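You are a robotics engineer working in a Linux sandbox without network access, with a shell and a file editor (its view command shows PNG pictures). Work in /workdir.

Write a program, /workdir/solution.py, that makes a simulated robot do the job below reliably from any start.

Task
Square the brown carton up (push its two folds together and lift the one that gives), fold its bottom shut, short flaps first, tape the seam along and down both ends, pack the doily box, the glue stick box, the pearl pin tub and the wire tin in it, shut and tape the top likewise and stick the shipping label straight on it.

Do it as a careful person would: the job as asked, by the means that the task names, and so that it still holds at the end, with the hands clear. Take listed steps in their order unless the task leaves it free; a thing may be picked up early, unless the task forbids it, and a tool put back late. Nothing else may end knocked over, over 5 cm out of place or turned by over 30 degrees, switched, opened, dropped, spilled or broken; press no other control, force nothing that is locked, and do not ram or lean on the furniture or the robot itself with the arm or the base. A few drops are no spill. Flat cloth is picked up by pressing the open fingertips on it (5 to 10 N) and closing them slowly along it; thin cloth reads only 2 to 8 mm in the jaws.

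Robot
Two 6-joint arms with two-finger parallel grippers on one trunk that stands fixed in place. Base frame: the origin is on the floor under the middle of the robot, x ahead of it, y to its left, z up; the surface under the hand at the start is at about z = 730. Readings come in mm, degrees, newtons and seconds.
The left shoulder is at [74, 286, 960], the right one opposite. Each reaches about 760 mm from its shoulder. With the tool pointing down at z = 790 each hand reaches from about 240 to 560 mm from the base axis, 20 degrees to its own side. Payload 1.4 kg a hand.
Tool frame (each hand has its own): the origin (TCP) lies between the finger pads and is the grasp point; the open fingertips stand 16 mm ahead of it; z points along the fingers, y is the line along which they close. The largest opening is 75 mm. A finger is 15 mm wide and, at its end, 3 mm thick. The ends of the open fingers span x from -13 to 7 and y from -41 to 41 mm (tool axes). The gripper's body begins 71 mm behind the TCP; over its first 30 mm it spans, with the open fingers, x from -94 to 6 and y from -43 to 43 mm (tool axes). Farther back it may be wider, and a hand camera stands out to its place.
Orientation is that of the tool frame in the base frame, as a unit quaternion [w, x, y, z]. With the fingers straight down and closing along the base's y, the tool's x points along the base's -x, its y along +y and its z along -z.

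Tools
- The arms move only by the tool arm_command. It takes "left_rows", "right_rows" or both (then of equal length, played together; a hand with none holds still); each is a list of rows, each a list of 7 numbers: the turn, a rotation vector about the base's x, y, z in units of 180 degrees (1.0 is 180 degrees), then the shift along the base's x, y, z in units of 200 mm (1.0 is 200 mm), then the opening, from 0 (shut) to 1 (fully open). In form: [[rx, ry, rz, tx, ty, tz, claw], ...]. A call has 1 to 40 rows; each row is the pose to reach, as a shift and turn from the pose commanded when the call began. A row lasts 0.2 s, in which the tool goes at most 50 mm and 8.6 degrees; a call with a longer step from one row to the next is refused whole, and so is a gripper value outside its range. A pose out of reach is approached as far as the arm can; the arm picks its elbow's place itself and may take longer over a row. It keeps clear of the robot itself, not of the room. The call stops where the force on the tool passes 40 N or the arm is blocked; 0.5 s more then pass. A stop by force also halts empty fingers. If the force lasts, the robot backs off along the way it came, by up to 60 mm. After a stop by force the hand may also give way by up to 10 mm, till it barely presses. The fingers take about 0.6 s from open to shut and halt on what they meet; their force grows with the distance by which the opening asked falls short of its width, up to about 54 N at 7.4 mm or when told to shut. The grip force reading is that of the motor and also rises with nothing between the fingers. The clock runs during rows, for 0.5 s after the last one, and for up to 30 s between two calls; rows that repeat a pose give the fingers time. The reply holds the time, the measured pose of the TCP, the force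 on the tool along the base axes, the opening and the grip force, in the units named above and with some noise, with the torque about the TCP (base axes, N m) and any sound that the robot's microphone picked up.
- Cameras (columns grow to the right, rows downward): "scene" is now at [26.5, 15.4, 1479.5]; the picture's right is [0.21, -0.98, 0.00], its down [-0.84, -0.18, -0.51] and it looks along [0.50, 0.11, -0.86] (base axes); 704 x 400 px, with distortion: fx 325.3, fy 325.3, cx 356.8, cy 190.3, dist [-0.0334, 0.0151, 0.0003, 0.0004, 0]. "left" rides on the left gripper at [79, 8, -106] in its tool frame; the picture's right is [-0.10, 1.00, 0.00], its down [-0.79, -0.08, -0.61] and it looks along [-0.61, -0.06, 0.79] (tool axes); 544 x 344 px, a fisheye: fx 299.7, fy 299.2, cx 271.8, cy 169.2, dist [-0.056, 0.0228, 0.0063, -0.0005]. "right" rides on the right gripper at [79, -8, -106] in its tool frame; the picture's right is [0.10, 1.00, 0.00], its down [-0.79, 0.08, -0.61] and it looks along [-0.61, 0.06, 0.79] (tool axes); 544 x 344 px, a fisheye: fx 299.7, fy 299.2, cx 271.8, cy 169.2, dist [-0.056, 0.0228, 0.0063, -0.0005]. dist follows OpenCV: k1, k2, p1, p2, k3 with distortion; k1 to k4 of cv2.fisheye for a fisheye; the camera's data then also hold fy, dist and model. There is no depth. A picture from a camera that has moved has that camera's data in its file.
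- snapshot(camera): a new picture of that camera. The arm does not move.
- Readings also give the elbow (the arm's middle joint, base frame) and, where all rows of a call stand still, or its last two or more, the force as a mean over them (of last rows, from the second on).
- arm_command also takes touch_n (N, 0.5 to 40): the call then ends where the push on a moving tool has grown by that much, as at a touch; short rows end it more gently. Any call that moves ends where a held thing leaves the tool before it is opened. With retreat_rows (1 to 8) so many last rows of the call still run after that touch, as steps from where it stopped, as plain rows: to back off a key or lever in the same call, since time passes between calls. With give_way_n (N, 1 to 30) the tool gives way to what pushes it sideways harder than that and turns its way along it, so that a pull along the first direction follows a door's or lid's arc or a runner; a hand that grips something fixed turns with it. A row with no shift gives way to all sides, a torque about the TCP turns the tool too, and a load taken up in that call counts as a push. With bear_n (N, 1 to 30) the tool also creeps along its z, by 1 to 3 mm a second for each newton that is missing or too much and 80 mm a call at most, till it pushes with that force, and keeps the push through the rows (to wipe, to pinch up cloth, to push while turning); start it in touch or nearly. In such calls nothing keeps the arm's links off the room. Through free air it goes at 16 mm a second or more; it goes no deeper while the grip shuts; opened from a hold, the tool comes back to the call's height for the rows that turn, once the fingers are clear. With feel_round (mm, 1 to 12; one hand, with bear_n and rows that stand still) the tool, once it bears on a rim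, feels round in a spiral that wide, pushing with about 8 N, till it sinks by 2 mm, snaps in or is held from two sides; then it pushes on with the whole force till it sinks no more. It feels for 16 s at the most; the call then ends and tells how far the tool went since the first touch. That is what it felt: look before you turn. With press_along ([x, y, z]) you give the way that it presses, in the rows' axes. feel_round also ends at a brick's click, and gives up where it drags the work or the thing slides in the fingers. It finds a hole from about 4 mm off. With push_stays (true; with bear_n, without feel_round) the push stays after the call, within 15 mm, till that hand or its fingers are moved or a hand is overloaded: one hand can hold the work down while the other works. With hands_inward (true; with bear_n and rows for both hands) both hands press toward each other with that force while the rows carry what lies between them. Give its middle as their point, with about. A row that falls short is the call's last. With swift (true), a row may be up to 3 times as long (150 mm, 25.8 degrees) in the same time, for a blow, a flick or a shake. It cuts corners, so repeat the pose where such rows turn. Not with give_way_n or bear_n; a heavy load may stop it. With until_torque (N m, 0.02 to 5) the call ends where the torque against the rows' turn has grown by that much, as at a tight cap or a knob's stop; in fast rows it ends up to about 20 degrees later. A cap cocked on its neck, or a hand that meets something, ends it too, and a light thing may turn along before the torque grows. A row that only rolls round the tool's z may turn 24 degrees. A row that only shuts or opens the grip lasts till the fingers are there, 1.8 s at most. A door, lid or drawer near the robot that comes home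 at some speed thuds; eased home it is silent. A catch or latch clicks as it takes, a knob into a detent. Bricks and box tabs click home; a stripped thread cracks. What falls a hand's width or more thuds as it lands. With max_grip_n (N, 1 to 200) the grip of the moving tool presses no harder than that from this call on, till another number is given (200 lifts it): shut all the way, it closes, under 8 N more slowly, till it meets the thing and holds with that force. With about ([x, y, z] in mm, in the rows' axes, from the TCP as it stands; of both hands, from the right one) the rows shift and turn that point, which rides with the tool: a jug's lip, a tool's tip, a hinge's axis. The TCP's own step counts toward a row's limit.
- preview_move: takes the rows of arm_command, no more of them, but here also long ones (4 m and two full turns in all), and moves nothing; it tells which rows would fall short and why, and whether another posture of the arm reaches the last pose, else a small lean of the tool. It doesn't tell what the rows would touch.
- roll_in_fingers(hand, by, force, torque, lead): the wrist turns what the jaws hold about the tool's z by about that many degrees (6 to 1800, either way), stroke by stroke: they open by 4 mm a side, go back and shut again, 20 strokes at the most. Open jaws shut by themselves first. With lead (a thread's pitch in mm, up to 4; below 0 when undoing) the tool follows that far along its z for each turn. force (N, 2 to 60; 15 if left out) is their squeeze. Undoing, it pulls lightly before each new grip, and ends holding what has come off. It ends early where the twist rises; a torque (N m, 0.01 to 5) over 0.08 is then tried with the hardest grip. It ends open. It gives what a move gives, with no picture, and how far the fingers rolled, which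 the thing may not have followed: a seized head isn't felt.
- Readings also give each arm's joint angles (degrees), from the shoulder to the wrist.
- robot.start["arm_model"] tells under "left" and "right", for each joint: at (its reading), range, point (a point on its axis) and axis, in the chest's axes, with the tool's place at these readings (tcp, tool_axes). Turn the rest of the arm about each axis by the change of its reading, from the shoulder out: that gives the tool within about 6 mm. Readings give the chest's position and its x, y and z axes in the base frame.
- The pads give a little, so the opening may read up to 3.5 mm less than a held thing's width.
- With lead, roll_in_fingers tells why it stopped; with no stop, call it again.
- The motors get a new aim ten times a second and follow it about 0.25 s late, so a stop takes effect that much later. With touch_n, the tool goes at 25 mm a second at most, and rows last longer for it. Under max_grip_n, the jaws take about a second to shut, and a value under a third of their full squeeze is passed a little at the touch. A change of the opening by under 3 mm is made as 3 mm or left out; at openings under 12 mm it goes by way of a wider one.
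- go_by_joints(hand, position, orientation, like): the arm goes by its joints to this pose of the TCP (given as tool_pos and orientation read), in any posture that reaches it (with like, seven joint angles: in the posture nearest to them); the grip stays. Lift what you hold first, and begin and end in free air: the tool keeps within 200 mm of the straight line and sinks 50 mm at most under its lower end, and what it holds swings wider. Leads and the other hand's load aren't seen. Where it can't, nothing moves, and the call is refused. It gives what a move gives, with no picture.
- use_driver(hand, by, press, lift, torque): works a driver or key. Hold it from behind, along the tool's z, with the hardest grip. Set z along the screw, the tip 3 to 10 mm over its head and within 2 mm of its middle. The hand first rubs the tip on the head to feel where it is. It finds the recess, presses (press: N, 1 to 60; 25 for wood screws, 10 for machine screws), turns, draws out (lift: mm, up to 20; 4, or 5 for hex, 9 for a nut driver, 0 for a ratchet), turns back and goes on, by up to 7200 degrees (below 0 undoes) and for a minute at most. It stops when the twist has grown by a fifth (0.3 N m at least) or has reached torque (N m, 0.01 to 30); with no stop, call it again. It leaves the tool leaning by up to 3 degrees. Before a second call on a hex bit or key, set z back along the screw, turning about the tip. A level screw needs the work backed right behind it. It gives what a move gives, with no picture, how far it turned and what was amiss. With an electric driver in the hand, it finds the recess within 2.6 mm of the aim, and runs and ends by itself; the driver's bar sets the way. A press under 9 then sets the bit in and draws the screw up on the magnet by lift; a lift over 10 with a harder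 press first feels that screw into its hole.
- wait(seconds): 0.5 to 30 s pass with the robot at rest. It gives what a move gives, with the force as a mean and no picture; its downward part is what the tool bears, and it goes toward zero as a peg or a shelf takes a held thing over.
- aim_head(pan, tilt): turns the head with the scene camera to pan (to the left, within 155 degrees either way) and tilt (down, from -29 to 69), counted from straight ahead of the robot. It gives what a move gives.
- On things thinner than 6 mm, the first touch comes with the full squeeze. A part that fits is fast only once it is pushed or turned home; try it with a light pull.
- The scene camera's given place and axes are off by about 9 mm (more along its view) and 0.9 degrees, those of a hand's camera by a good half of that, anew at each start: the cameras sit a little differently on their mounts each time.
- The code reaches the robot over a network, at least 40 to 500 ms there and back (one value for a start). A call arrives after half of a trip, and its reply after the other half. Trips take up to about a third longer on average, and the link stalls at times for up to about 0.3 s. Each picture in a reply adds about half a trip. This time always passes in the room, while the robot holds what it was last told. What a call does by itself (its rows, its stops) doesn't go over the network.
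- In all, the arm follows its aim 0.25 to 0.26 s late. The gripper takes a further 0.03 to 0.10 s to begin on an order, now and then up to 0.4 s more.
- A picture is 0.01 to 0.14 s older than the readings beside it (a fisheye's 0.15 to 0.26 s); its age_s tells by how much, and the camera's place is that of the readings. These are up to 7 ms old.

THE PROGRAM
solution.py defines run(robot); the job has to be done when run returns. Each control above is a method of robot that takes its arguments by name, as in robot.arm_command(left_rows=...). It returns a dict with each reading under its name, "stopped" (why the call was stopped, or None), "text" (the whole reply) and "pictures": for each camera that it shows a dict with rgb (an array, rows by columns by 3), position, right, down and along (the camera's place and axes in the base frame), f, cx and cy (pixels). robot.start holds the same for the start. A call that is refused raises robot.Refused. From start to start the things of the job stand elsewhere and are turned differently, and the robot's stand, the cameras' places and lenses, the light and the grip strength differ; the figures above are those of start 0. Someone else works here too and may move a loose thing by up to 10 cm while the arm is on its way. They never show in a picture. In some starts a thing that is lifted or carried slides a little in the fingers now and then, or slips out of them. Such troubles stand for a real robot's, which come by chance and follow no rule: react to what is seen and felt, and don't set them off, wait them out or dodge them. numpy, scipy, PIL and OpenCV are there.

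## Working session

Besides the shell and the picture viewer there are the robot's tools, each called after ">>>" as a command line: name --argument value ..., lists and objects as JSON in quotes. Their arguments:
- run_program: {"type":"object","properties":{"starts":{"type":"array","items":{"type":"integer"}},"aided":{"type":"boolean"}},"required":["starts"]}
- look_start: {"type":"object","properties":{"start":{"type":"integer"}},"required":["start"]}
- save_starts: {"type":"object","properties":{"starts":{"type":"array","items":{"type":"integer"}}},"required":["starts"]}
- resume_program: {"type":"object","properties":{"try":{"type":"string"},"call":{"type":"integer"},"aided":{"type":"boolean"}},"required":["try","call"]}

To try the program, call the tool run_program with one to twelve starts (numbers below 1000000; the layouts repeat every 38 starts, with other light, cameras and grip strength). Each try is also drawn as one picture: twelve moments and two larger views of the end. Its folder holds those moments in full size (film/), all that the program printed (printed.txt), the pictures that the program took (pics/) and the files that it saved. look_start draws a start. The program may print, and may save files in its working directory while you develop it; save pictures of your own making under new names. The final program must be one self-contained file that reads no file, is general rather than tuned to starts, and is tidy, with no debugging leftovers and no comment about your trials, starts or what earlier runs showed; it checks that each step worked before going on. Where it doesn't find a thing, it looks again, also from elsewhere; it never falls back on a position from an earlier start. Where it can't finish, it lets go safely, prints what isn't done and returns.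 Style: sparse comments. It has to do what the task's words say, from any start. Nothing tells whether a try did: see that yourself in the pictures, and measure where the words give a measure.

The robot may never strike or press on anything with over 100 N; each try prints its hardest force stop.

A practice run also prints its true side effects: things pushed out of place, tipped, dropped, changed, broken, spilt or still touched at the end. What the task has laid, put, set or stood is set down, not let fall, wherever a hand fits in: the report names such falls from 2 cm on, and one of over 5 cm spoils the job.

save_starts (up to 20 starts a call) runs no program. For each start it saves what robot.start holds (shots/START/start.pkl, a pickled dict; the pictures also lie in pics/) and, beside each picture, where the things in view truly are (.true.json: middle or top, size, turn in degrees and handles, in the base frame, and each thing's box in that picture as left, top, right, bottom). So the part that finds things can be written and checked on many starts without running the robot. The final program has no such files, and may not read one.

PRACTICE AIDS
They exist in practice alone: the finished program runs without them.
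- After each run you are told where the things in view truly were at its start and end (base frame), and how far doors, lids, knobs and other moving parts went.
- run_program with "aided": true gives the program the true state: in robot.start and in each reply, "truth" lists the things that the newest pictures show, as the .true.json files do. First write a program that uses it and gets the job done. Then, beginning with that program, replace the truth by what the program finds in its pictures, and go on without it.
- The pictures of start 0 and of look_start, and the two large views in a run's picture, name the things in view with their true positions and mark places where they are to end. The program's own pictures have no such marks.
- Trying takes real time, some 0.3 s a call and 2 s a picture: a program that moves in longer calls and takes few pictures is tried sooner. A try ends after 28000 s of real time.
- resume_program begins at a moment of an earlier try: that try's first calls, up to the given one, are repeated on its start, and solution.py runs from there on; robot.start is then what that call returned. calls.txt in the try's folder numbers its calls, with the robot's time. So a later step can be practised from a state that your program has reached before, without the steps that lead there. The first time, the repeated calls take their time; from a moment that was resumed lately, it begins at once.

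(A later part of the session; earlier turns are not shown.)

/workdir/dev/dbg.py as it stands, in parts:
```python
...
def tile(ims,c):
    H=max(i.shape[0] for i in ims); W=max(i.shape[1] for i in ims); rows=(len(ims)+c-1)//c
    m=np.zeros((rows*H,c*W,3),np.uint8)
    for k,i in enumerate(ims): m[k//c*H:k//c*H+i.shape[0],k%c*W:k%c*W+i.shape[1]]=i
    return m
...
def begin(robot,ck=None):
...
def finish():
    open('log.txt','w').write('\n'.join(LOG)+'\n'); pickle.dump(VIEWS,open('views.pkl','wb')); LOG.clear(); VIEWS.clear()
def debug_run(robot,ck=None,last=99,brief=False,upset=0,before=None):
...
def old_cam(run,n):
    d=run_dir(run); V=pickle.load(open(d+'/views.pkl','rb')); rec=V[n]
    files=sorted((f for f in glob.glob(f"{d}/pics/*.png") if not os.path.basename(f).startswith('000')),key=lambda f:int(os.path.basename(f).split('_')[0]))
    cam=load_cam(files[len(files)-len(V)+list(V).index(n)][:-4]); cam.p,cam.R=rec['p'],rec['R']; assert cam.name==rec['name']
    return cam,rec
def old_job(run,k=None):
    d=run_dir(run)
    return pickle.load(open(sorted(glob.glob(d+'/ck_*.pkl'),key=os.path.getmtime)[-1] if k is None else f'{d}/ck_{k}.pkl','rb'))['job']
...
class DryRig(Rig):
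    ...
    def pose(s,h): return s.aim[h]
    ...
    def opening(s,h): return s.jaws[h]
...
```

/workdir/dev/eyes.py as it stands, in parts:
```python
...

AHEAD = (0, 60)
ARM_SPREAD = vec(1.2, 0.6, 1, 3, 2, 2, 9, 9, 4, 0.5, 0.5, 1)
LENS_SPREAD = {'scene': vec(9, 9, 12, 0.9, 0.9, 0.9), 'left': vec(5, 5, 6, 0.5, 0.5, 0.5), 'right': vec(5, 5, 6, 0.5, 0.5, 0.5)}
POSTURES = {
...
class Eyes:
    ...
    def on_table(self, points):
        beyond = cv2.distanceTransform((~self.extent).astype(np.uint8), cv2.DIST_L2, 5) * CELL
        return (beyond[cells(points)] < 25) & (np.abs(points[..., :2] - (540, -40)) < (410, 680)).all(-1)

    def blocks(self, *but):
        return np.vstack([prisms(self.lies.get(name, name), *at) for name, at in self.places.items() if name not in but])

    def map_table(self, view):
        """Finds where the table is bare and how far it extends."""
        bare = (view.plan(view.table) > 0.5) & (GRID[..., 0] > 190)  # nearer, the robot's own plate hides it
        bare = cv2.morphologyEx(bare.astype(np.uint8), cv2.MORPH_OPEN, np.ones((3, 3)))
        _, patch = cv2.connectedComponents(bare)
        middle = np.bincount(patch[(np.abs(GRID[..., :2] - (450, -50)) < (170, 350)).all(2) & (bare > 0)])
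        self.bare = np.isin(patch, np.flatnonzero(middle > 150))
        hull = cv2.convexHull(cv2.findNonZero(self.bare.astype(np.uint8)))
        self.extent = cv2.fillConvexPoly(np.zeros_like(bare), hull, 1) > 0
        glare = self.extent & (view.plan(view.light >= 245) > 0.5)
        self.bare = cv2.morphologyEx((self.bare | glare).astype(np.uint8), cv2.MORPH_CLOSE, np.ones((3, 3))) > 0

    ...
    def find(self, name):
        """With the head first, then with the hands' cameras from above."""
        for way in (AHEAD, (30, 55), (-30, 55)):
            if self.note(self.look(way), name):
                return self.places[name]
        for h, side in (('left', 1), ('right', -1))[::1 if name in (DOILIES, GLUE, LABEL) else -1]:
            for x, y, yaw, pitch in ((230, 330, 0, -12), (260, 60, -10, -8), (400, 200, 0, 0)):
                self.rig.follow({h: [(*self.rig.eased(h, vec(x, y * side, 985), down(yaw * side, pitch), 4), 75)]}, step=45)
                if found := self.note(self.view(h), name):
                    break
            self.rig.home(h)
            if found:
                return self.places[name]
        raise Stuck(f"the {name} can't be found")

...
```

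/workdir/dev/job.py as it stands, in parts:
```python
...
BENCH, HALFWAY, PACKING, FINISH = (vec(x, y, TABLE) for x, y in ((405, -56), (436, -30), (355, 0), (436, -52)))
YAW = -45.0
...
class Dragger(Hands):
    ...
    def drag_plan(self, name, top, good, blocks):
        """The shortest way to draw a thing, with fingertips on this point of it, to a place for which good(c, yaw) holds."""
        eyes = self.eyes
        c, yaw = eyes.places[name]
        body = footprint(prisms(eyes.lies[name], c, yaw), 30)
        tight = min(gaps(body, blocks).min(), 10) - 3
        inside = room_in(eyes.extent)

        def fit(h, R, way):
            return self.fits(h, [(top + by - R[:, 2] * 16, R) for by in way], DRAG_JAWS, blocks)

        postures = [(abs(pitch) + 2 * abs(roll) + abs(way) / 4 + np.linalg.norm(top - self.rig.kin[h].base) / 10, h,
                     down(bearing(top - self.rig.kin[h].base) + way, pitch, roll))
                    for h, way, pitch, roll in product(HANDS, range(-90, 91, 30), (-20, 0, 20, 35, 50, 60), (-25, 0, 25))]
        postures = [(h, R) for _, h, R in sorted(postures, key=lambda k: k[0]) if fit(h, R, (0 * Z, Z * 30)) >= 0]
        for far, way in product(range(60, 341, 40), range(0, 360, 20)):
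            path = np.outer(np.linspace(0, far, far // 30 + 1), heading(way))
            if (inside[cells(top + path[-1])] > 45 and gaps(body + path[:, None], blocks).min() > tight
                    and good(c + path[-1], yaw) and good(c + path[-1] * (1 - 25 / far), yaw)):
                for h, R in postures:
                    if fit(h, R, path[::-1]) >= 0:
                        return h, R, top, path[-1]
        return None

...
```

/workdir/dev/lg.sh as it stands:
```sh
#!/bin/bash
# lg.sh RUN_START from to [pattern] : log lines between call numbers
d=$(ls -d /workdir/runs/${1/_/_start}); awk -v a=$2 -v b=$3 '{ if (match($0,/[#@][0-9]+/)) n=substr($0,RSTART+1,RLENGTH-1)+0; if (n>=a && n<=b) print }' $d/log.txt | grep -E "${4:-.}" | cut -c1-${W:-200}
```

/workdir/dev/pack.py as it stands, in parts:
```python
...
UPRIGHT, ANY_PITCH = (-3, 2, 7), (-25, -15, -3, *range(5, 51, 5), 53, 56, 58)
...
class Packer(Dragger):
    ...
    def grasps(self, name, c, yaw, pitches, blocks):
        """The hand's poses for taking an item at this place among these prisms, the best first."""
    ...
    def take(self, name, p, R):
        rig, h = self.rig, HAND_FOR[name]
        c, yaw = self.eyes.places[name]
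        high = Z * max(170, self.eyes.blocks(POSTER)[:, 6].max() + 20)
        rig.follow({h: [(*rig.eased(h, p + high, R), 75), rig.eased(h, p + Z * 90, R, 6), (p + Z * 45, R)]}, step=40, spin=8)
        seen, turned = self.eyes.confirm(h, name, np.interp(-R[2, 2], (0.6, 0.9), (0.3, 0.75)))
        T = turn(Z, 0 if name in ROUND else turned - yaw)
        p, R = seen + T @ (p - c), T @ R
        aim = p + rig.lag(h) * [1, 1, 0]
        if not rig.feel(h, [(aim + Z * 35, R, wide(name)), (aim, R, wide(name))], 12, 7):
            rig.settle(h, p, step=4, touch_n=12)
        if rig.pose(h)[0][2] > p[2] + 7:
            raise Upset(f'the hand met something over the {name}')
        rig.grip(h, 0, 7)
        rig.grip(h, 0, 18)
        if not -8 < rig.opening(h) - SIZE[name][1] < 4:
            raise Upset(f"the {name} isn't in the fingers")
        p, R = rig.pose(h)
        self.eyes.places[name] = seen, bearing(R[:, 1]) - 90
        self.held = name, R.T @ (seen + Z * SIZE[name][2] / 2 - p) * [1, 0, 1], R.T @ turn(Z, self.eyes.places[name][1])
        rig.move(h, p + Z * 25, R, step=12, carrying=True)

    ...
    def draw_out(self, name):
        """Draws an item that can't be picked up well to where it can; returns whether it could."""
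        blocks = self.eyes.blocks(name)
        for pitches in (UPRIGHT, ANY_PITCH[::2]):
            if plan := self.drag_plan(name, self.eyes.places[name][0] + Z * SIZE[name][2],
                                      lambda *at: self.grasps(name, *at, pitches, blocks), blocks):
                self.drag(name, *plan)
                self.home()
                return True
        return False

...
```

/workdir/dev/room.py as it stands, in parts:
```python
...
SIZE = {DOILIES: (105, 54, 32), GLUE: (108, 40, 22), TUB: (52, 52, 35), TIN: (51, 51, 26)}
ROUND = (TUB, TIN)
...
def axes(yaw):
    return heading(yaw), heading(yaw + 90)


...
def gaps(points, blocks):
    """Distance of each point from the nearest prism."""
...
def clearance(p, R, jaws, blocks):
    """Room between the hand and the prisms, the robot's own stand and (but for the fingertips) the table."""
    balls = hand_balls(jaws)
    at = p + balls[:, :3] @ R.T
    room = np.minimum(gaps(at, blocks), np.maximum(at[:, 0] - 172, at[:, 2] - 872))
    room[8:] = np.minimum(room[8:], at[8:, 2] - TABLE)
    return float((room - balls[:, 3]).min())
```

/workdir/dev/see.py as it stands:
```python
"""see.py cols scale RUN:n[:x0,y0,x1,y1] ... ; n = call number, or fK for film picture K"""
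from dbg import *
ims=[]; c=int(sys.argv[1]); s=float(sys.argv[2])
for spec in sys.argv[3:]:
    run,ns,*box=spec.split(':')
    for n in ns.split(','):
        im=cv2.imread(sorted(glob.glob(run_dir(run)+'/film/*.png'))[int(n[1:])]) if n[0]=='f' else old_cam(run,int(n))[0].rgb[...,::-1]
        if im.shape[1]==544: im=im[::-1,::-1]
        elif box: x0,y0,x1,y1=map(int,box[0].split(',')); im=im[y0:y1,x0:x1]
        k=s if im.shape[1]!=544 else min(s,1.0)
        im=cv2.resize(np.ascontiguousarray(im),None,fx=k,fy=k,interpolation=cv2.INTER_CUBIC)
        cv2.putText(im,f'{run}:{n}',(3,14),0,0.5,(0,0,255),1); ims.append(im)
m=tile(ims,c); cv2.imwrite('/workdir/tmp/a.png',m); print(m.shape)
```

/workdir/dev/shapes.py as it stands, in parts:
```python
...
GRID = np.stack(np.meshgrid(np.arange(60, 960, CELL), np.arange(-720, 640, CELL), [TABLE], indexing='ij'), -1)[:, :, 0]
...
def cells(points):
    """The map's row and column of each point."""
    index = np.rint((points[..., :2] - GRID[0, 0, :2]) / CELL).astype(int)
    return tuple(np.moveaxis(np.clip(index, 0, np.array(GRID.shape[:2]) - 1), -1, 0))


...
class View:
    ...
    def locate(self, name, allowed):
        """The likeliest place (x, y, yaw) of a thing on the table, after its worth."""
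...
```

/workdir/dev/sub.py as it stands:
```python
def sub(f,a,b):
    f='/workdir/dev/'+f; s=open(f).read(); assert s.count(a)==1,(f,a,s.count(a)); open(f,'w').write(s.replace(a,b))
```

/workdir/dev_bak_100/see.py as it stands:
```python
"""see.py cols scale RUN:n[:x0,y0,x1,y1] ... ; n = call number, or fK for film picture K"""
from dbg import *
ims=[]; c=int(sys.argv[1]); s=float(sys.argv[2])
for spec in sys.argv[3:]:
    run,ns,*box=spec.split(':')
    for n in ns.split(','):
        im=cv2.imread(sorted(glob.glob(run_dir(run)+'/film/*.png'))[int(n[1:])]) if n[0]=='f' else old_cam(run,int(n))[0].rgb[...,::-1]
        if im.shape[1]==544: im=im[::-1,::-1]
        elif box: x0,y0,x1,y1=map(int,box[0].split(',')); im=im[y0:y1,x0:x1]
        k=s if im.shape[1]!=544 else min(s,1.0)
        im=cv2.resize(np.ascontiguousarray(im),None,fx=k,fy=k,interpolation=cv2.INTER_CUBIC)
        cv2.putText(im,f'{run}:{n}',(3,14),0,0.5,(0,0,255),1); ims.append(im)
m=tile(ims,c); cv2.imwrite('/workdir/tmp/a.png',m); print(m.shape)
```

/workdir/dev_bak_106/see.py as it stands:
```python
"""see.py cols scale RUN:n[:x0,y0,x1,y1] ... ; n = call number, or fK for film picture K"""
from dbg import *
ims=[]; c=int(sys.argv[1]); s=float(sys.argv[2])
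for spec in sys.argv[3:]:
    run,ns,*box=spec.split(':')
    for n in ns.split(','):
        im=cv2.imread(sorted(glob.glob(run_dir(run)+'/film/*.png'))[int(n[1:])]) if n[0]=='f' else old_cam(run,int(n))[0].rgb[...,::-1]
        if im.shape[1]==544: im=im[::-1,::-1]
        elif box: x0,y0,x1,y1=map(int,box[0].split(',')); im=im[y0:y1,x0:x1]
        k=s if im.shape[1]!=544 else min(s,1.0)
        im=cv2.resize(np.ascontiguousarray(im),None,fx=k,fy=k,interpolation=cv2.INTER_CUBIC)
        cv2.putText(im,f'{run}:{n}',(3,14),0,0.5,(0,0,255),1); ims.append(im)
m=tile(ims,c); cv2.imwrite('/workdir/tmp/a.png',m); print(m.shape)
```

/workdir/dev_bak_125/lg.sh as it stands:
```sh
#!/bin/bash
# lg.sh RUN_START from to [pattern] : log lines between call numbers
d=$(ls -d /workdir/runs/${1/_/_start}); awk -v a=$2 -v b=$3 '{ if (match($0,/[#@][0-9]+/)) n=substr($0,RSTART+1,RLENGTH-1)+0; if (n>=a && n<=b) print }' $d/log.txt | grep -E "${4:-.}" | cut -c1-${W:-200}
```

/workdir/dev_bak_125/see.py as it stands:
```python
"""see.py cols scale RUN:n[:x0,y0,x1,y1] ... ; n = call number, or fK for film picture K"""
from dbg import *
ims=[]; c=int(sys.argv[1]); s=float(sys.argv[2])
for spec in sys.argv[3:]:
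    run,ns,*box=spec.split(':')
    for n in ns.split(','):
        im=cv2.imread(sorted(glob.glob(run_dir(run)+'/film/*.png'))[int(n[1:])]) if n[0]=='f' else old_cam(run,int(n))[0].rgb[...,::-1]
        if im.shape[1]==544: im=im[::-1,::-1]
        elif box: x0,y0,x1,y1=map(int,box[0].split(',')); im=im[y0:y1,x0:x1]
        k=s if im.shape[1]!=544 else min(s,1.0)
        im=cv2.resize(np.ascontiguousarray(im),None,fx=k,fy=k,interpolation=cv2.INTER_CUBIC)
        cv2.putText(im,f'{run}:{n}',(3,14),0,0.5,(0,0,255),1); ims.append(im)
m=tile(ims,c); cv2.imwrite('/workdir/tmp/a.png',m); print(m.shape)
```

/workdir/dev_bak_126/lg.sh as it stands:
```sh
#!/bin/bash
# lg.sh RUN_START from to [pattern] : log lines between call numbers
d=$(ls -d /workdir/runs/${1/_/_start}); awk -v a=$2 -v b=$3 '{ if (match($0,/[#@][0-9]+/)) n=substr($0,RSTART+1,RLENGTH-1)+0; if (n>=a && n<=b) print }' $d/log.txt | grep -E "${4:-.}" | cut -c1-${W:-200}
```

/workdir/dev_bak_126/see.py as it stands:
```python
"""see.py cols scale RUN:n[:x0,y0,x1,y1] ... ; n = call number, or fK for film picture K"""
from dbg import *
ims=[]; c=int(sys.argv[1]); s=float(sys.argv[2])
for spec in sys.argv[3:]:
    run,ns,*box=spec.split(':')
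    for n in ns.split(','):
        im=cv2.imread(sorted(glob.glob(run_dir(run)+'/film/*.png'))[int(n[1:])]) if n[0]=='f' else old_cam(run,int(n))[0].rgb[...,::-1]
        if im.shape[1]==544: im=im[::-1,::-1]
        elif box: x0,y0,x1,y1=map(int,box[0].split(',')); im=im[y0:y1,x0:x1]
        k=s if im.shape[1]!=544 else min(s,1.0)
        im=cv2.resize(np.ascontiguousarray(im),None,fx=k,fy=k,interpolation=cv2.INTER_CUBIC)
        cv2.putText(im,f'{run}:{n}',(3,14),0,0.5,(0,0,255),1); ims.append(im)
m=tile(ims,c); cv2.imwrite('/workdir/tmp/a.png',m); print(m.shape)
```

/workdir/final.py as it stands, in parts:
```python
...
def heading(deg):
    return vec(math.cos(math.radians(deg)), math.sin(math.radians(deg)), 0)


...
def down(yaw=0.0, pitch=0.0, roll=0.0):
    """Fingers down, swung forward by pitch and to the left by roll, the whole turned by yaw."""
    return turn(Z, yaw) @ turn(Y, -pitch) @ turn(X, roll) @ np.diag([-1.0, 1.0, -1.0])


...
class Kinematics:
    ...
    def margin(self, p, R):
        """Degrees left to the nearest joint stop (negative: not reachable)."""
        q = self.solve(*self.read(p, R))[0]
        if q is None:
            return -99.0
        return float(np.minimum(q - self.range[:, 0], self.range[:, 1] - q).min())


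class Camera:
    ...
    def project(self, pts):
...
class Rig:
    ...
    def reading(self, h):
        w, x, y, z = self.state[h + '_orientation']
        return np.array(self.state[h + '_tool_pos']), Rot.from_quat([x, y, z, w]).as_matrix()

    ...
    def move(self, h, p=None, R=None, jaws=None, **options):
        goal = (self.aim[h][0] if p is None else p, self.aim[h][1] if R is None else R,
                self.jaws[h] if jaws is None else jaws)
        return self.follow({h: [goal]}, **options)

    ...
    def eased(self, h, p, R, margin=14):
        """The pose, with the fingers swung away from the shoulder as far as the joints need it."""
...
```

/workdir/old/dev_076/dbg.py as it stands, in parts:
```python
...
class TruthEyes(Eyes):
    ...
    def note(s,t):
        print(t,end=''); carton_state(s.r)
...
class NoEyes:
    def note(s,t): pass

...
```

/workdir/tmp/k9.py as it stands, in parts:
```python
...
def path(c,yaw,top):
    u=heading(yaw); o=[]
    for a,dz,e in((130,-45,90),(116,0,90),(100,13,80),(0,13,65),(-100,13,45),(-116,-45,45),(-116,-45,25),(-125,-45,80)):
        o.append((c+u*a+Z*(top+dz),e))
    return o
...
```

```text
== done call 540 t1136 c[474, -10, 777] y-53 t90 bbf=90 btf=90 fbf=90 ftf=90 lbf=90 ltf=90 lw=87 rbf=90 rtf=91 | doily -18,-5,23 y7 t0 | glue 4,53,18 y8 t0 | pearl 6,2,56 y51 t0 | wire -52,-4,52 y58 t0 | shipping -9,-18,95 y-88 t0

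start 4022: the program ran to its end; ended at 1053 s after 565 calls; force stops 0; side effects: none; picture: runs/128_start4022/film.png
truly, at the start (base frame, mm): brown carton middle [306.0, 61.0, 732.0], turned -82.0 degrees; doily box middle [437.0, 261.0, 746.0], turned 166.0 degrees; brown carton inside top [267.0, 56.0, 803.0], turned -82.0 degrees; glue stick box middle [296.0, 402.0, 741.0], turned -3.0 degrees; pearl pin tub middle [534.0, -91.0, 747.0], turned -68.0 degrees; wire tin middle [616.0, -209.0, 743.0], turned -31.0 degrees; shipping label middle [527.0, 411.0, 805.0], turned -93.0 degrees; teal tape gun middle [440.0, -343.0, 759.0], turned 15.0 degrees; brown carton left wall middle [302.0, 91.0, 738.0], turned to 2.0 degrees (shut 90.0, open 0.0); brown carton left top flap middle [379.0, 102.0, 738.0], turned to 0.0 degrees (shut 90.0, open 0.0); brown carton left bottom flap middle [225.0, 80.0, 738.0], turned to 0.0 degrees (shut 90.0, open 0.0); brown carton front top flap middle [387.0, 73.0, 732.0], turned to 0.0 degrees (shut 90.0, open 0.0); label feeder middle [553.0, 410.0, 767.0], turned -93.0 degrees; brown carton front bottom flap middle [226.0, 50.0, 732.0], turned to 0.0 degrees (shut 90.0, open 0.0); brown carton right wall middle [330.0, -107.0, 734.0], turned to 2.0 degrees (shut 90.0, open 0.0); brown carton right bottom flap middle [254.0, -118.0, 734.0], turned to -0.0 degrees (shut 90.0, open 0.0)
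truly, at the end (base frame, mm): brown carton middle [474.0, -5.0, 777.0], turned -50.0 degrees; brown carton inside top [420.0, -51.0, 738.0], turned -50.0 degrees; shipping label middle [403.0, -59.0, 825.0], turned -138.0 degrees; doily ruffle middle [214.0, 645.0, 769.0], turned 31.0 degrees; teal tape gun middle [441.0, -341.0, 759.0], turned 15.0 degrees; doily ruffle middle [132.0, 629.0, 769.0], turned -16.0 degrees; ribbon bow middle [320.0, 665.0, 762.0], turned 101.0 degrees; label feeder middle [553.0, 410.0, 767.0], turned -93.0 degrees; pick board middle [206.0, 687.0, 743.0], turned -79.0 degrees; doily ruffle middle [198.0, 729.0, 769.0], turned -110.0 degrees; brown carton back wall middle [369.0, -102.0, 777.0], turned to 92.7 degrees (shut 90.0, open 0.0); brown carton back top flap middle [396.0, -79.0, 823.0], turned to 90.1 degrees (shut 90.0, open 0.0); brown carton right top flap middle [463.0, -105.0, 819.0], turned to 89.9 degrees (shut 90.0, open 0.0); brown carton right wall middle [487.0, -131.0, 777.0], turned to 87.3 degrees (shut 90.0, open 0.0)
truly, parts that move: brown carton left wall turns from 90 (shut) to 0 (open) degrees: 2 at the start, 2 to 135 on the way, 87.3 at the end; brown carton left top flap turns from 90 (shut) to 0 (open) degrees: 0 at the start, -5.3 to 97 on the way, 89.8 at the end; brown carton left bottom flap turns from 90 (shut) to 0 (open) degrees: 0 at the start, -5.4 to 97.5 on the way, 89.7 at the end; brown carton front top flap turns from 90 (shut) to 0 (open) degrees: 0 at the start, -1.7 to 90.3 on the way, 90.2 at the end; brown carton front bottom flap turns from 90 (shut) to 0 (open) degrees: 0 at the start, -0.4 to 90.4 on the way, 90 at the end; brown carton right wall turns from 90 (shut) to 0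 (open) degrees: 2 at the start, 2 to 91.1 on the way, 87.3 at the end; brown carton right bottom flap turns from 90 (shut) to 0 (open) degrees: -0 at the start, -0 to 161 on the way, 89.7 at the end; brown carton back top flap turns from 90 (shut) to 0 (open) degrees: 0 at the start, -0.7 to 90.3 on the way, 90.1 at the end
@283 taped [1.0, 1.0, 1.0] 0.2s
  #320 stow:177<pack:235 {'touch_n': 8} L [386.5  29.2 767.4] F[ 0.6 -2.4  6.1] o39.4   {'the left forearm leant on something, up to 7 N': ''}
  #321 stow:181<pack:235 {'max_grip_n': 200} L [387.9  28.1 766.2] F[-3.3  2.3  2.8] o48.4   {'the left forearm leant on something, up to 8 N': ''}
  #322 stow:183<pack:235  L [363.9   8.2 944.4] F[-1.4  1.4 -0.6] o48.4   {'the left forearm leant on something, up to 7 N': ''}
@512 taped [1.0, 1.0, 1.0] 0.3s
  ~ label 1.1691393852233887 0.9986726685133888
== done call 565 t1052 c[474, -5, 777] y-50 t90 bbf=90 btf=90 fbf=90 ftf=90 lbf=90 ltf=90 lw=87 rbf=90 rtf=90 | doily -25,-12,23 y5 t0 | glue -13,49,18 y5 t0 | pearl 3,-3,56 y33 t0 | wire -54,-9,52 y69 t0 | shipping -8,-17,95 y-88 t0
```

```bash
cd /workdir/dev; W=190 ./lg.sh 128_4019 176 215; W=190 ./lg.sh 128_4019 440 460; python3 see.py 2 1.2 128_4019:f11
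```

```text
@176 carton [419.7 -60.3] -42.9 skew 84.8 [90. 90. 55. 60.] agree 0.79 err [2.5 1.5] 2.1 -2.4 | c[364, -110, 846] y-45 t90 bbf=50 fbf=53 ftf=2 lbf=89 lw=87 rbf=90 0.1s
== 4 getting the tape gun ready call 176 t340 | c[364, -110, 846] y-45 t90 bbf=50 fbf=53 ftf=2 lbf=89 lw=87 rbf=90
@177 locate tape gun worth 0.84 [ 406.1 -372.    28.7] err [0.1 2. ] 0.7 0.2s
@177 locate upturned tape gun worth 0.20 [ 341.5 -317.7  169.2] err [-64.5  56.3] -38.8 0.1s
@177 parking ((array([ 433. , -377.2,  730. ]), 64), (array([-60., -17.,   1.]), array([[-0.8,  0. ,  0.6],
       [ 0. ,  1. ,  0. ],
       [-0.6,  0. , -0.8]]))) 1.0s
@178 locate doily box worth 0.96 [302.  290.2  26.8] err [0.  2.2] -0.2 0.0s
@178 locate glue stick box worth 0.78 [224.7 383.1  24.9] err [-2.3  2.1] -1.1 0.0s
@178 locate pearl pin tub worth 0.87 [ 316.8 -287.2    0. ] err [-0.2  0.8] 0.0 0.0s
@178 locate wire tin worth 0.81 [ 660.5 -281.1    0. ] err [0.5 0.9] 0.0 0.0s
@179 locate glue stick box worth 0.78 [224.2 382.9  25.2] err [-2.8  1.9] -0.8 0.0s
  #180 take:55<relocate:138  L [231.4 394.1 794.9] F[-0.7  0.3  1. ] o74.9   
  #181 view:36<confirm:121 {'seconds': 0.5} L [231.3 394.1 794.9] F[-0.7  0.8  0.7] o74.9 R [ 269.3 -443.7  999.4] F[-0.7  0.   0.5] o74.6   
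@182 confirm glue stick box  err [-1.4  1. ] -0.8
  #183 take:60<relocate:138 {'touch_n': 12} L [233.7 393.4 748.8] F[-1.2 -0.5  0.6] o62.0   
  #184 take:64<relocate:138 {'max_grip_n': 7} L [233.7 393.6 748.6] F[0.5 0.4 0.4] o39.6   
  #185 take:65<relocate:138 {'max_grip_n': 18} L [233.7 393.7 748.6] F[ 0.4  0.3 -0.2] o39.3   
  #186 take:71<relocate:138  L [234.6 394.5 773. ] F[-0.1 -0.3  0.5] o30.7  stopped in row 3 (left hand): the held thing left the tool; the commanded pose is now the measured one 
!! #186 Upset stopped in row 3 (left hand): the held thing left the tool; the commanded pose is now the measured one take:71<relocate:138
  #187 withdraw:26<attempt:18 {'seconds': 1.5} L [234.4 394.7 772.9] F[ 0.3 -0.6 -0.1] o0.0 R [ 269.6 -443.6  999.5] F[-1.3  1.4 -1. ] o74.6   
  #188 withdraw:37<attempt:18 {'max_grip_n': 200} L [234.4 394.7 772.9] F[-0.2 -0.9  0.4] o11.9 R [ 270.1 -443.1  999.5] F[-0.5  0.2 -1. ] o74.6   
  #189 withdraw:38<attempt:18  L [245.1 398.6 824.4] F[-0.3 -0.1 -0.9] o11.9 R [ 270.2 -443.1  999.5] F[-0.5  0.1 -0.5] o74.6   
  #190 withdraw:40<attempt:18  L [ 278.4  415.2 1005.5] F[-0.5 -1.3 -1.9] o11.9   
@192 locate tape gun worth 0.84 [ 406.4 -372.5   28. ] err [0.4 1.5] 0.0 0.2s
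@192 locate upturned tape gun worth 0.20 [ 340.9 -317.7  169.4] err [-65.1  56.3] -38.6 0.1s
@192 parking ((array([ 433. , -377.2,  730. ]), 64), (array([-60., -17.,   1.]), array([[-0.8,  0. ,  0.6],
       [ 0. ,  1. ,  0. ],
       [-0.6,  0. , -0.8]]))) 1.0s
@193 locate doily box worth 0.97 [301.6 290.   27.1] err [-0.4  2. ] 0.1 0.0s
@193 locate glue stick box worth 0.81 [225.6 384.3  24.3] err [-4.4  1.3] -1.7 0.1s
@193 locate pearl pin tub worth 0.87 [ 316.9 -287.3    0. ] err [-0.1  0.7] 0.0 0.0s
@193 locate wire tin worth 0.81 [ 660.4 -281.     0. ] err [0.4 1. ] 0.0 0.0s
@194 locate glue stick box worth 0.81 [225.4 384.1  23.8] err [-4.6  1.1] -2.2 0.1s
  #195 take:55<relocate:138  L [234.7 394.4 794.1] F[-1.6 -0.5  0.8] o74.9   
  #196 view:36<confirm:121 {'seconds': 0.5} L [234.6 394.3 794.1] F[-1.5 -0.2  0.6] o74.9 R [ 270.3 -443.2  999.7] F[-1.3  0.   0.3] o74.6   
!! #197 Upset the glue stick box has moved confirm:130<take:56
@197 confirm glue stick box the glue stick box has moved err [78.4 31.1] -2.2
  #198 withdraw:26<attempt:18 {'seconds': 1.5} L [234.6 394.3 794.1] F[-0.1  0.2  0.6] o74.9 R [ 270.3 -443.2  999.7] F[0.  0.  0.2] o74.6   
  #199 withdraw:37<attempt:18 {'max_grip_n': 200} L [235.2 393.9 793.9] F[-1.2 -1.1  1.5] o74.9 R [ 270.7 -442.1  999.7] F[ 0.3 -0.9  1.8] o74.6   
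  #200 withdraw:38<attempt:18  L [244.9 397.9 845.5] F[-0.1  0.3 -1.5] o74.9 R [ 270.7 -442.   999.7] F[ 0.5 -1.3  0.5] o74.6   
  #201 withdraw:40<attempt:18  L [ 278.6  416.  1005.6] F[-1.2 -1.2 -1.5] o74.9   
@203 locate tape gun worth 0.84 [ 406.3 -372.3   28.2] err [0.3 1.7] 0.2 0.2s
@203 locate upturned tape gun worth 0.21 [ 337.8 -318.1  170.6] err [-68.2  55.9] -37.4 0.1s
@203 parking ((array([ 433. , -377.2,  730. ]), 64), (array([-60., -17.,   1.]), array([[-0.8,  0. ,  0.6],
       [ 0. ,  1. ,  0. ],
       [-0.6,  0. , -0.8]]))) 1.1s
@204 locate doily box worth 0.96 [300.6 290.2  25.8] err [-1.4  2.2] -1.2 0.0s
@204 locate glue stick box worth 0.00 [0. 0. 0.] err [-147. -353.] -26.0 0.0s
@205 locate glue stick box worth 0.00 [0. 0. 0.] err [-147. -353.] -26.0 0.0s
@207 locate glue stick box worth 0.00 [0. 0. 0.] err [-147. -353.] -26.0 0.0s
@209 locate glue stick box worth 0.00 [0. 0. 0.] err [-147. -353.] -26.0 0.0s
  #210 find:111<survey:102  L [229.8 330.7 983.9] F[-0.7 -0.2  1.1] o74.9   
  #211 view:36<find:112 {'seconds': 0.5} L [229.4 330.5 983.6] F[-0.8  0.3  0.4] o74.9 R [ 270.7 -441.9  999.6] F[0.7 0.  0.1] o74.6   
@212 locate glue stick box worth 0.00 [0. 0. 0.] err [-147. -353.] -26.0 0.0s
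  #213 find:111<survey:102  L [257.9  45.9 983.7] F[-2.3  1.4 -1.3] o74.9   
  #214 view:36<find:112 {'seconds': 0.5} L [257.8  45.9 983.7] F[-1.3  1.1  0. ] o74.9 R [ 270.7 -441.9  999.6] F[0.  1.2 0.7] o74.6   
@215 locate glue stick box worth 0.00 [0. 0. 0.] err [-147. -353.] -26.0 0.0s
  #440 find:111<survey:102  L [403.3 192.2 985.6] F[-3.7  0.3 -0.6] o72.6   
  #441 view:36<find:112 {'seconds': 0.5} L [403.7 192.7 985.7] F[-1.5  0.9 -0.9] o72.6 R [ 269.1 -444.7  999.8] F[ 0.5 -0.2  0.3] o74.6   
@442 locate glue stick box worth 0.00 [0. 0. 0.] err [-147. -353.] -26.0 0.0s
  #443 find:114<survey:102  L [ 277.7  415.7 1005.3] F[ 0.7 -0.4 -0.4] o72.6   
  #445 find:111<survey:102  R [ 230.  -332.1  983.6] F[-0.8  0.8  0.5] o74.6   
  #446 view:36<find:112 {'seconds': 0.5} L [ 279.6  416.1 1006.1] F[0.1 0.2 0.9] o72.6 R [ 230.  -332.   983.6] F[0.1 0.3 1.3] o74.6   
@447 locate glue stick box worth 0.00 [0. 0. 0.] err [-147. -353.] -26.0 0.0s
  #448 find:111<survey:102  R [258.1 -57.7 985.7] F[-1.5 -1.5 -1.3] o74.6   
  #449 view:36<find:112 {'seconds': 0.5} L [ 279.5  416.1 1006.1] F[0.1 0.4 0.9] o72.6 R [258.3 -57.6 985.8] F[-1.3 -0.3 -0.8] o74.6   
@450 locate glue stick box worth 0.50 [ 143.1  355.3 -154.2] err [-3.9  2.3] -0.2 0.0s
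  #451 find:114<survey:102  R [ 269.6 -445.   999.2] F[-1.   1.5 -1.7] o74.6   
@452 drag_plan None 0.4s
@452 drag_plan None 0.8s
!! #452 Stuck the glue stick box can't be brought into the carton pack:240<attempt:15
STUCK in 7 packing the glue stick box c[409, 51, 777] y-45 t90 bbf=90 fbf=90 lbf=90 lw=87 rbf=90
(480, 1536, 3)
```

View /workdir/tmp/a.png

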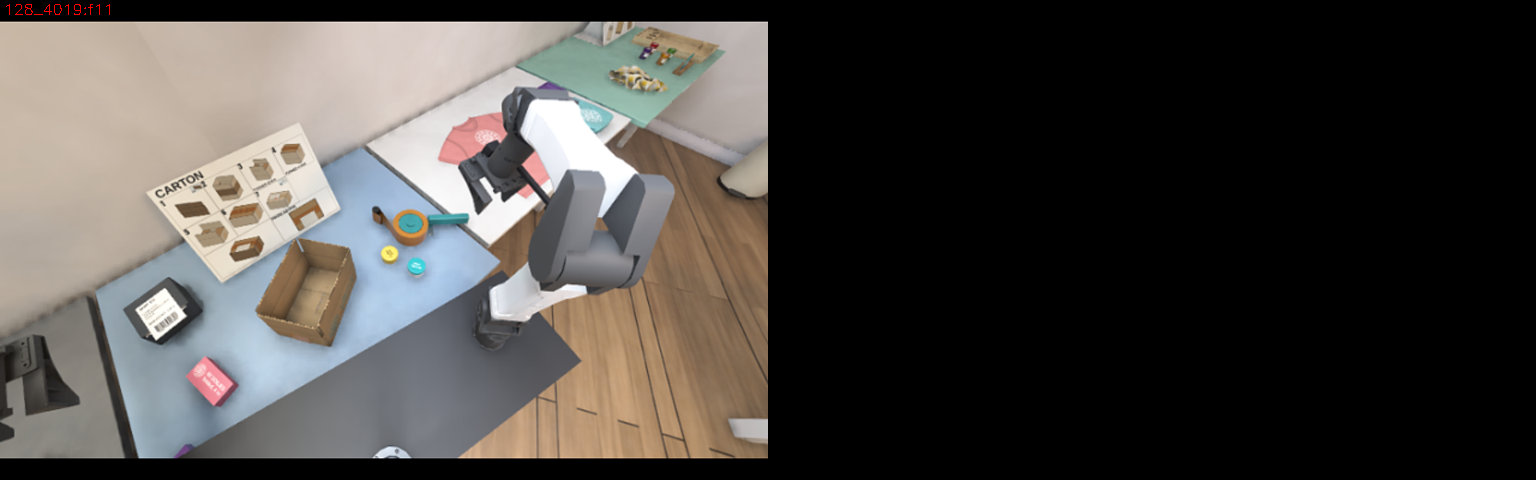

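```bash
cd /workdir/dev; python3 - <<'E'
from sub import sub
sub('pack.py','''        for pitches in (UPRIGHT, ANY_PITCH[::2]):
            if plan := self.drag_plan(name, self.eyes.places[name][0] + Z * SIZE[name][2],
''','''        c, yaw = self.eyes.places[name]
        for pitches, off in product((UPRIGHT, ANY_PITCH[::2]), (0,) if name in ROUND else (0, 40, -40)):
            if plan := self.drag_plan(name, c + heading(yaw) * off + Z * SIZE[name][2],
''')
sub('job.py','(-20, 0, 20, 35, 50, 60), (-25, 0, 25))]','(-35, -20, 0, 20, 35, 50, 60), (-25, 0, 25))]')
sub('eyes.py','''        return (beyond[cells(points)] < 25) & (np.abs(points[..., :2] - (540, -40)) < (410, 680)).all(-1)
''','''        near = beyond[cells(np.maximum(points, (HIDDEN, -999, 0)))] < 25
        return near & (np.abs(points[..., :2] - (520, -40)) < (430, 680)).all(-1)
''')
sub('eyes.py','''(GRID[..., 0] > 190)  # nearer, the robot's own plate hides it''','''(GRID[..., 0] > HIDDEN)''')
sub('eyes.py','''AHEAD = (0, 60)
''','''AHEAD = (0, 60)
HIDDEN = 190  # up to this x the robot's own plate hides the table from the head
''')
sub('eyes.py','''            for x, y, yaw, pitch in ((230, 330, 0, -12), (260, 60, -10, -8), (400, 200, 0, 0)):
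''','''            for x, y, yaw, pitch in ((230, 330, 0, -12), (330, 230, 90, 0), (260, 60, -10, -8), (400, 200, 0, 0)):
''')
E
cat > /tmp/t7.py <<'E'
import sys; sys.path.insert(0,'/workdir/dev')
from dbg import *
job=old_job('128_4019',7); eyes=job.eyes; rig=job.rig
for h,s in (('left',1),('right',-1)): print(rig.kin[h].margin(vec(330,230*s,985),down(90*s,0)),rig.eased(h,vec(330,230*s,985),down(90*s,0),4))
eyes.places[CARTON]=PACKING,YAW
def drag(name,h,R,top,by): print('   ',h,R[:,2]*100,R[:,1]*100,top,by)
job.drag=drag; job.home=lambda *a: None
for c,yaw in (((143,355),-154),((150,300),0),((170,330),90),((185,250),70),((200,380),90),((160,200),45)):
    eyes.places[GLUE]=vec(*c,730),yaw; t=time.time()
    print(c,yaw,len(job.grasps(GLUE,*eyes.places[GLUE],ANY_PITCH,eyes.blocks(GLUE)))); print('  ',job.draw_out(GLUE),round(time.time()-t,1))
E
python3 /tmp/t7.py
```

```text
13.831287892338764 (array([330., 230., 985.]), array([[-0., -1.,  0.],
       [-1.,  0.,  0.],
       [ 0.,  0., -1.]]))
12.64222495098113 (array([ 330., -230.,  985.]), array([[-0.,  1.,  0.],
       [ 1.,  0.,  0.],
       [ 0.,  0., -1.]]))
(143, 355) -154 0
   False 4.6
(150, 300) 0 0
    left [-29.6 -17.1 -94. ] [-50.   86.6   0. ] [190. 300. 752.] [137.9 115.7   0. ]
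   True 1.1
(170, 330) 90 0
   False 3.0
(185, 250) 70 0
    left [-33.9  -4.9 -94. ] [-14.2  99.    0. ] [185. 250. 752.] [ 50.  -86.6   0. ]
   True 0.6
(200, 380) 90 0
    left [-29.7 -17.  -94. ] [-49.7  86.8   0. ] [200. 380. 752.] [60.  0.  0.]
   True 0.4
(160, 200) 45 0
   False 4.5
```

```bash
cd /workdir/dev; python3 see.py 3 1.2 128_4019:450,447,212
```

```text
(344, 1632, 3)
```

View /workdir/tmp/a.png

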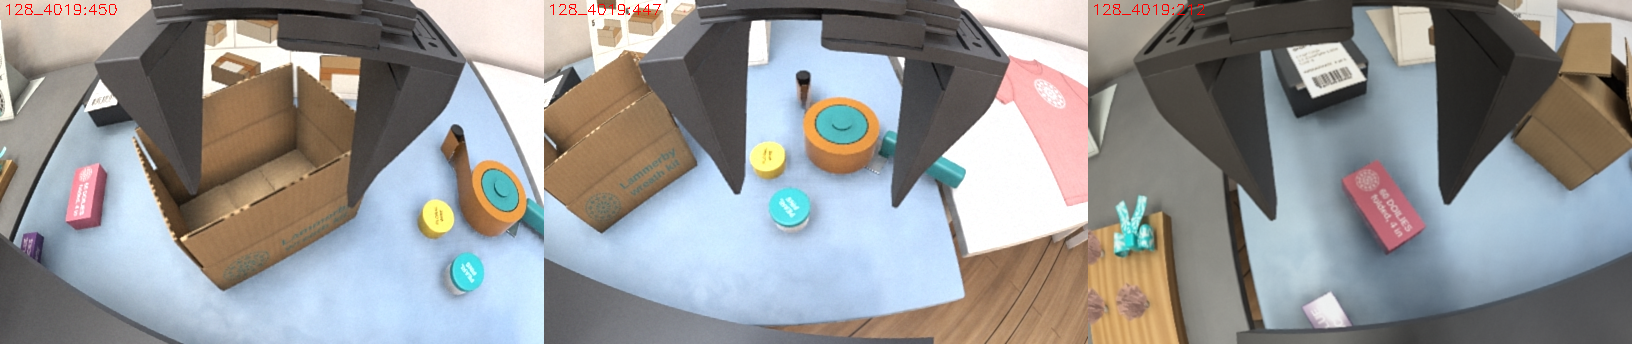

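```bash
cd /workdir; grep "^== 7" runs/128_start4019/log.txt | cut -c1-60; cat > solution.py <<'E'
import sys; sys.path.insert(0,'/workdir/dev')
from dbg import *
def run(robot):
    spy,job=begin(robot,'128_4019/4'); rig=job.rig; h='left'; spy.n=202
    for a in HANDS: rig.aim[a],rig.order[a],rig.jaws[a]=rig.pose(a),rig.reading(a),rig.opening(a)
    for p,R in ((vec(330,230,985),down(90,0)),(vec(270,260,900),down(100,0)),(vec(270,380,800),down(100,-20))):
        rig.move(h,*rig.eased(h,p,R,4),75)
        view=job.eyes.view(h); print(spy.n,rig.pose(h)[0],job.eyes.note(view,GLUE),view.locate(GLUE,job.eyes.on_table))
    finish()
E
```

```text
== 7 packing the glue stick box call 395 t763 | c[409, 51, 7
```

>>> resume_program --try "128_start4019" --call 202 --aided true

```text
start 4019: the program ran to its end; ended at 402 s after 9 calls; force stops 0; side effects: none; picture: runs/129_start4019/film.png
truly, at the start (base frame, mm): brown carton middle [281.0, 27.0, 732.0], turned -70.0 degrees; doily box middle [400.0, 227.0, 746.0], turned 68.0 degrees; brown carton inside top [244.0, 14.0, 803.0], turned -70.0 degrees; glue stick box middle [227.0, 381.0, 741.0], turned 26.0 degrees; pearl pin tub middle [546.0, -166.0, 747.0], turned -32.0 degrees; wire tin middle [660.0, -282.0, 743.0], turned -63.0 degrees; shipping label middle [500.0, 349.0, 805.0], turned -70.0 degrees; brown carton left top flap middle [344.0, 82.0, 738.0], turned to 0.0 degrees (shut 90.0, open 0.0); brown carton front top flap middle [358.0, 55.0, 732.0], turned to 0.0 degrees (shut 90.0, open 0.0); brown carton left wall middle [271.0, 55.0, 738.0], turned to 2.0 degrees (shut 90.0, open 0.0); teal tape gun middle [406.0, -374.0, 759.0], turned 28.0 degrees; label feeder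 middle [524.0, 358.0, 767.0], turned -70.0 degrees; brown carton left bottom flap middle [198.0, 29.0, 738.0], turned to 0.0 degrees (shut 90.0, open 0.0); brown carton front bottom flap middle [205.0, -1.0, 732.0], turned to 0.0 degrees (shut 90.0, open 0.0); brown carton back top flap middle [405.0, -77.0, 741.0], turned to 0.0 degrees (shut 90.0, open 0.0); brown carton right bottom flap middle [266.0, -159.0, 734.0], turned to -0.0 degrees (shut 90.0, open 0.0)
truly, at the end (base frame, mm): brown carton middle [364.0, -110.0, 846.0], turned -45.0 degrees; doily box middle [302.0, 288.0, 746.0], turned -153.0 degrees; brown carton inside top [415.0, -59.0, 886.0], turned -45.0 degrees; glue stick box middle [147.0, 353.0, 741.0], turned 26.0 degrees; pearl pin tub middle [317.0, -288.0, 747.0], turned 46.0 degrees; wire tin middle [660.0, -282.0, 743.0], turned -63.0 degrees; shipping label middle [500.0, 349.0, 805.0], turned -70.0 degrees; doily ruffle middle [179.0, 610.0, 769.0], turned 31.0 degrees; ribbon bow middle [284.0, 630.0, 762.0], turned 101.0 degrees; label feeder middle [524.0, 358.0, 767.0], turned -70.0 degrees; doily ruffle middle [96.0, 594.0, 769.0], turned -16.0 degrees; pick board middle [171.0, 652.0, 743.0], turned -79.0 degrees; teal tape gun middle [406.0, -374.0, 759.0], turned 28.0 degrees; doily ruffle middle [162.0, 694.0, 769.0], turned -110.0 degrees; doily ruffle middle [80.0, 678.0, 769.0], turned -157.0 degrees; brown carton front bottom flap middle [384.0, -90.0, 914.0], turned to 52.7 degrees (shut 90.0, open 0.0)
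truly, parts that move: brown carton left top flap turns from 90 (shut) to 0 (open) degrees: 0 at the start, 0 to 0 on the way, 0 at the end; brown carton front top flap turns from 90 (shut) to 0 (open) degrees: 0 at the start, 0 to 4 on the way, 1.7 at the end; brown carton left wall turns from 90 (shut) to 0 (open) degrees: 2 at the start, 2 to 135 on the way, 87.2 at the end; brown carton left bottom flap turns from 90 (shut) to 0 (open) degrees: 0 at the start, -5 to 99.1 on the way, 88.7 at the end; brown carton front bottom flap turns from 90 (shut) to 0 (open) degrees: 0 at the start, -0.8 to 90.4 on the way, 52.7 at the end; brown carton back top flap turns from 90 (shut) to 0 (open) degrees: 0 at the start, -0.2 to 3.1 on the way, 0.4 at the end; brown carton right bottom flap turns from 90 (shut) to 0 (open) degrees: -0 at the start, -0 to 161.7 on the way, 89.9 at the end; brown carton back wall turns from 90 (shut) to 0 (open) degrees: 178 at the start, 45 to 178 on the way, 92.8 at the end
205 [330.2 229.8 985.5] True (np.float64(0.6889216595072347), array([145.2, 352.5,  25.2]))
208 [269.7 260.1 900.8] False (0.0, array([0., 0., 0.]))
211 [269.6 381.  800.2] True (np.float64(0.6957487601241721), array([ 145.8,  357.1, -154. ]))
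```

```bash
cd /workdir/dev; cat > /tmp/t8.py <<'E'
import sys; sys.path.insert(0,'/workdir/dev')
from dbg import *
ims=[]
for n in (205,208,211):
    cam,rec=old_cam('129_4019',n); im=cam.rgb[...,::-1].copy()
    for z,col in ((860,(0,0,255)),(840,(0,255,0)),(820,(255,0,0))):
        P=np.array([(158,y,z) for y in range(150,460,10)],float); P=P[(P-cam.p)@cam.R[:,2]>10]
        cv2.polylines(im,[cam.project(P).astype(np.int32)],False,col,1)
    ims.append(cv2.resize(im[::-1,::-1],None,fx=1.2,fy=1.2))
cv2.imwrite('/workdir/tmp/a.png',tile(ims,3))
E
python3 /tmp/t8.py
```

```text
(no output)
```

View /workdir/tmp/a.png

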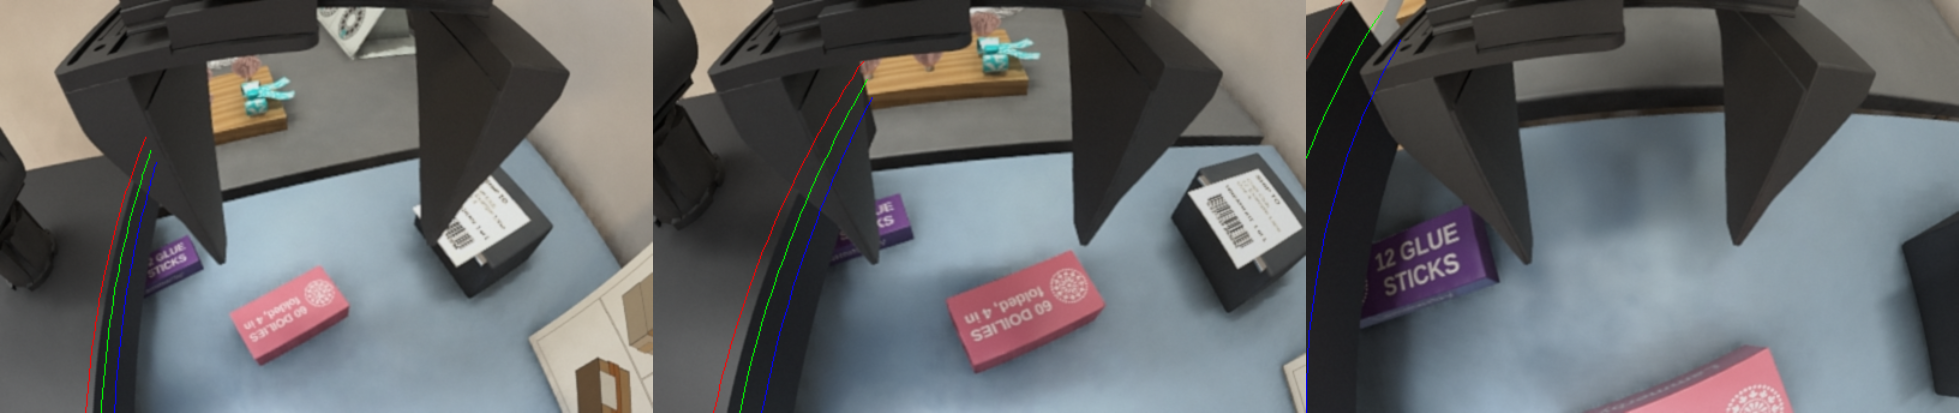

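```bash
cd /workdir/dev; python3 - <<'E'
from sub import sub
sub('pack.py','''        for pitches, off in product((UPRIGHT, ANY_PITCH[::2]), (0,) if name in ROUND else (0, 40, -40)):
            if plan := self.drag_plan(name, c + heading(yaw) * off + Z * SIZE[name][2],
''','''        u, v = (axis * np.sign(axis[0]) * (side / 2 - 12) for axis, side in zip(axes(yaw), SIZE[name]))
        for pitches, off in product((UPRIGHT, ANY_PITCH[::2]), (0 * Z, u, -u, u + v)):
            if plan := self.drag_plan(name, c + off + Z * SIZE[name][2],
''')
sub('room.py','''    room = np.minimum(gaps(at, blocks), np.maximum(at[:, 0] - 172, at[:, 2] - 872))
''','''    room = np.minimum(gaps(at, blocks), np.maximum(at[:, 0] - np.interp(at[:, 2], (765, 805), (156, 172)), at[:, 2] - 872))
''')
E
python3 /tmp/t7.py; cd ..; cat > solution.py <<'E'
import sys; sys.path.insert(0,'/workdir/dev')
from dbg import *
def run(robot): debug_run(robot,'128_4019/4',last=8,upset=202,brief=True)
E
```

```text
13.831287892338764 (array([330., 230., 985.]), array([[-0., -1.,  0.],
       [-1.,  0.,  0.],
       [ 0.,  0., -1.]]))
12.64222495098113 (array([ 330., -230.,  985.]), array([[-0.,  1.,  0.],
       [ 1.,  0.,  0.],
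       [ 0.,  0., -1.]]))
(143, 355) -154 0
    left [-34.2  -0.8 -94. ] [ -2.3 100.    0. ] [180.7 373.4 752. ] [131.6  47.9   0. ]
   True 1.1
(150, 300) 0 0
    left [-29.6 -17.1 -94. ] [-50.   86.6   0. ] [192. 300. 752.] [137.9 115.7   0. ]
   True 1.0
(170, 330) 90 0
   False 3.5
(185, 250) 70 0
    left [-31.7  12.7 -94. ] [37.2 92.8  0. ] [185. 250. 752.] [50.  86.6  0. ]
   True 0.5
(200, 380) 90 0
    left [-29.7 -17.  -94. ] [-49.7  86.8   0. ] [200. 380. 752.] [60.  0.  0.]
   True 0.4
(160, 200) 45 0
   False 6.0
```

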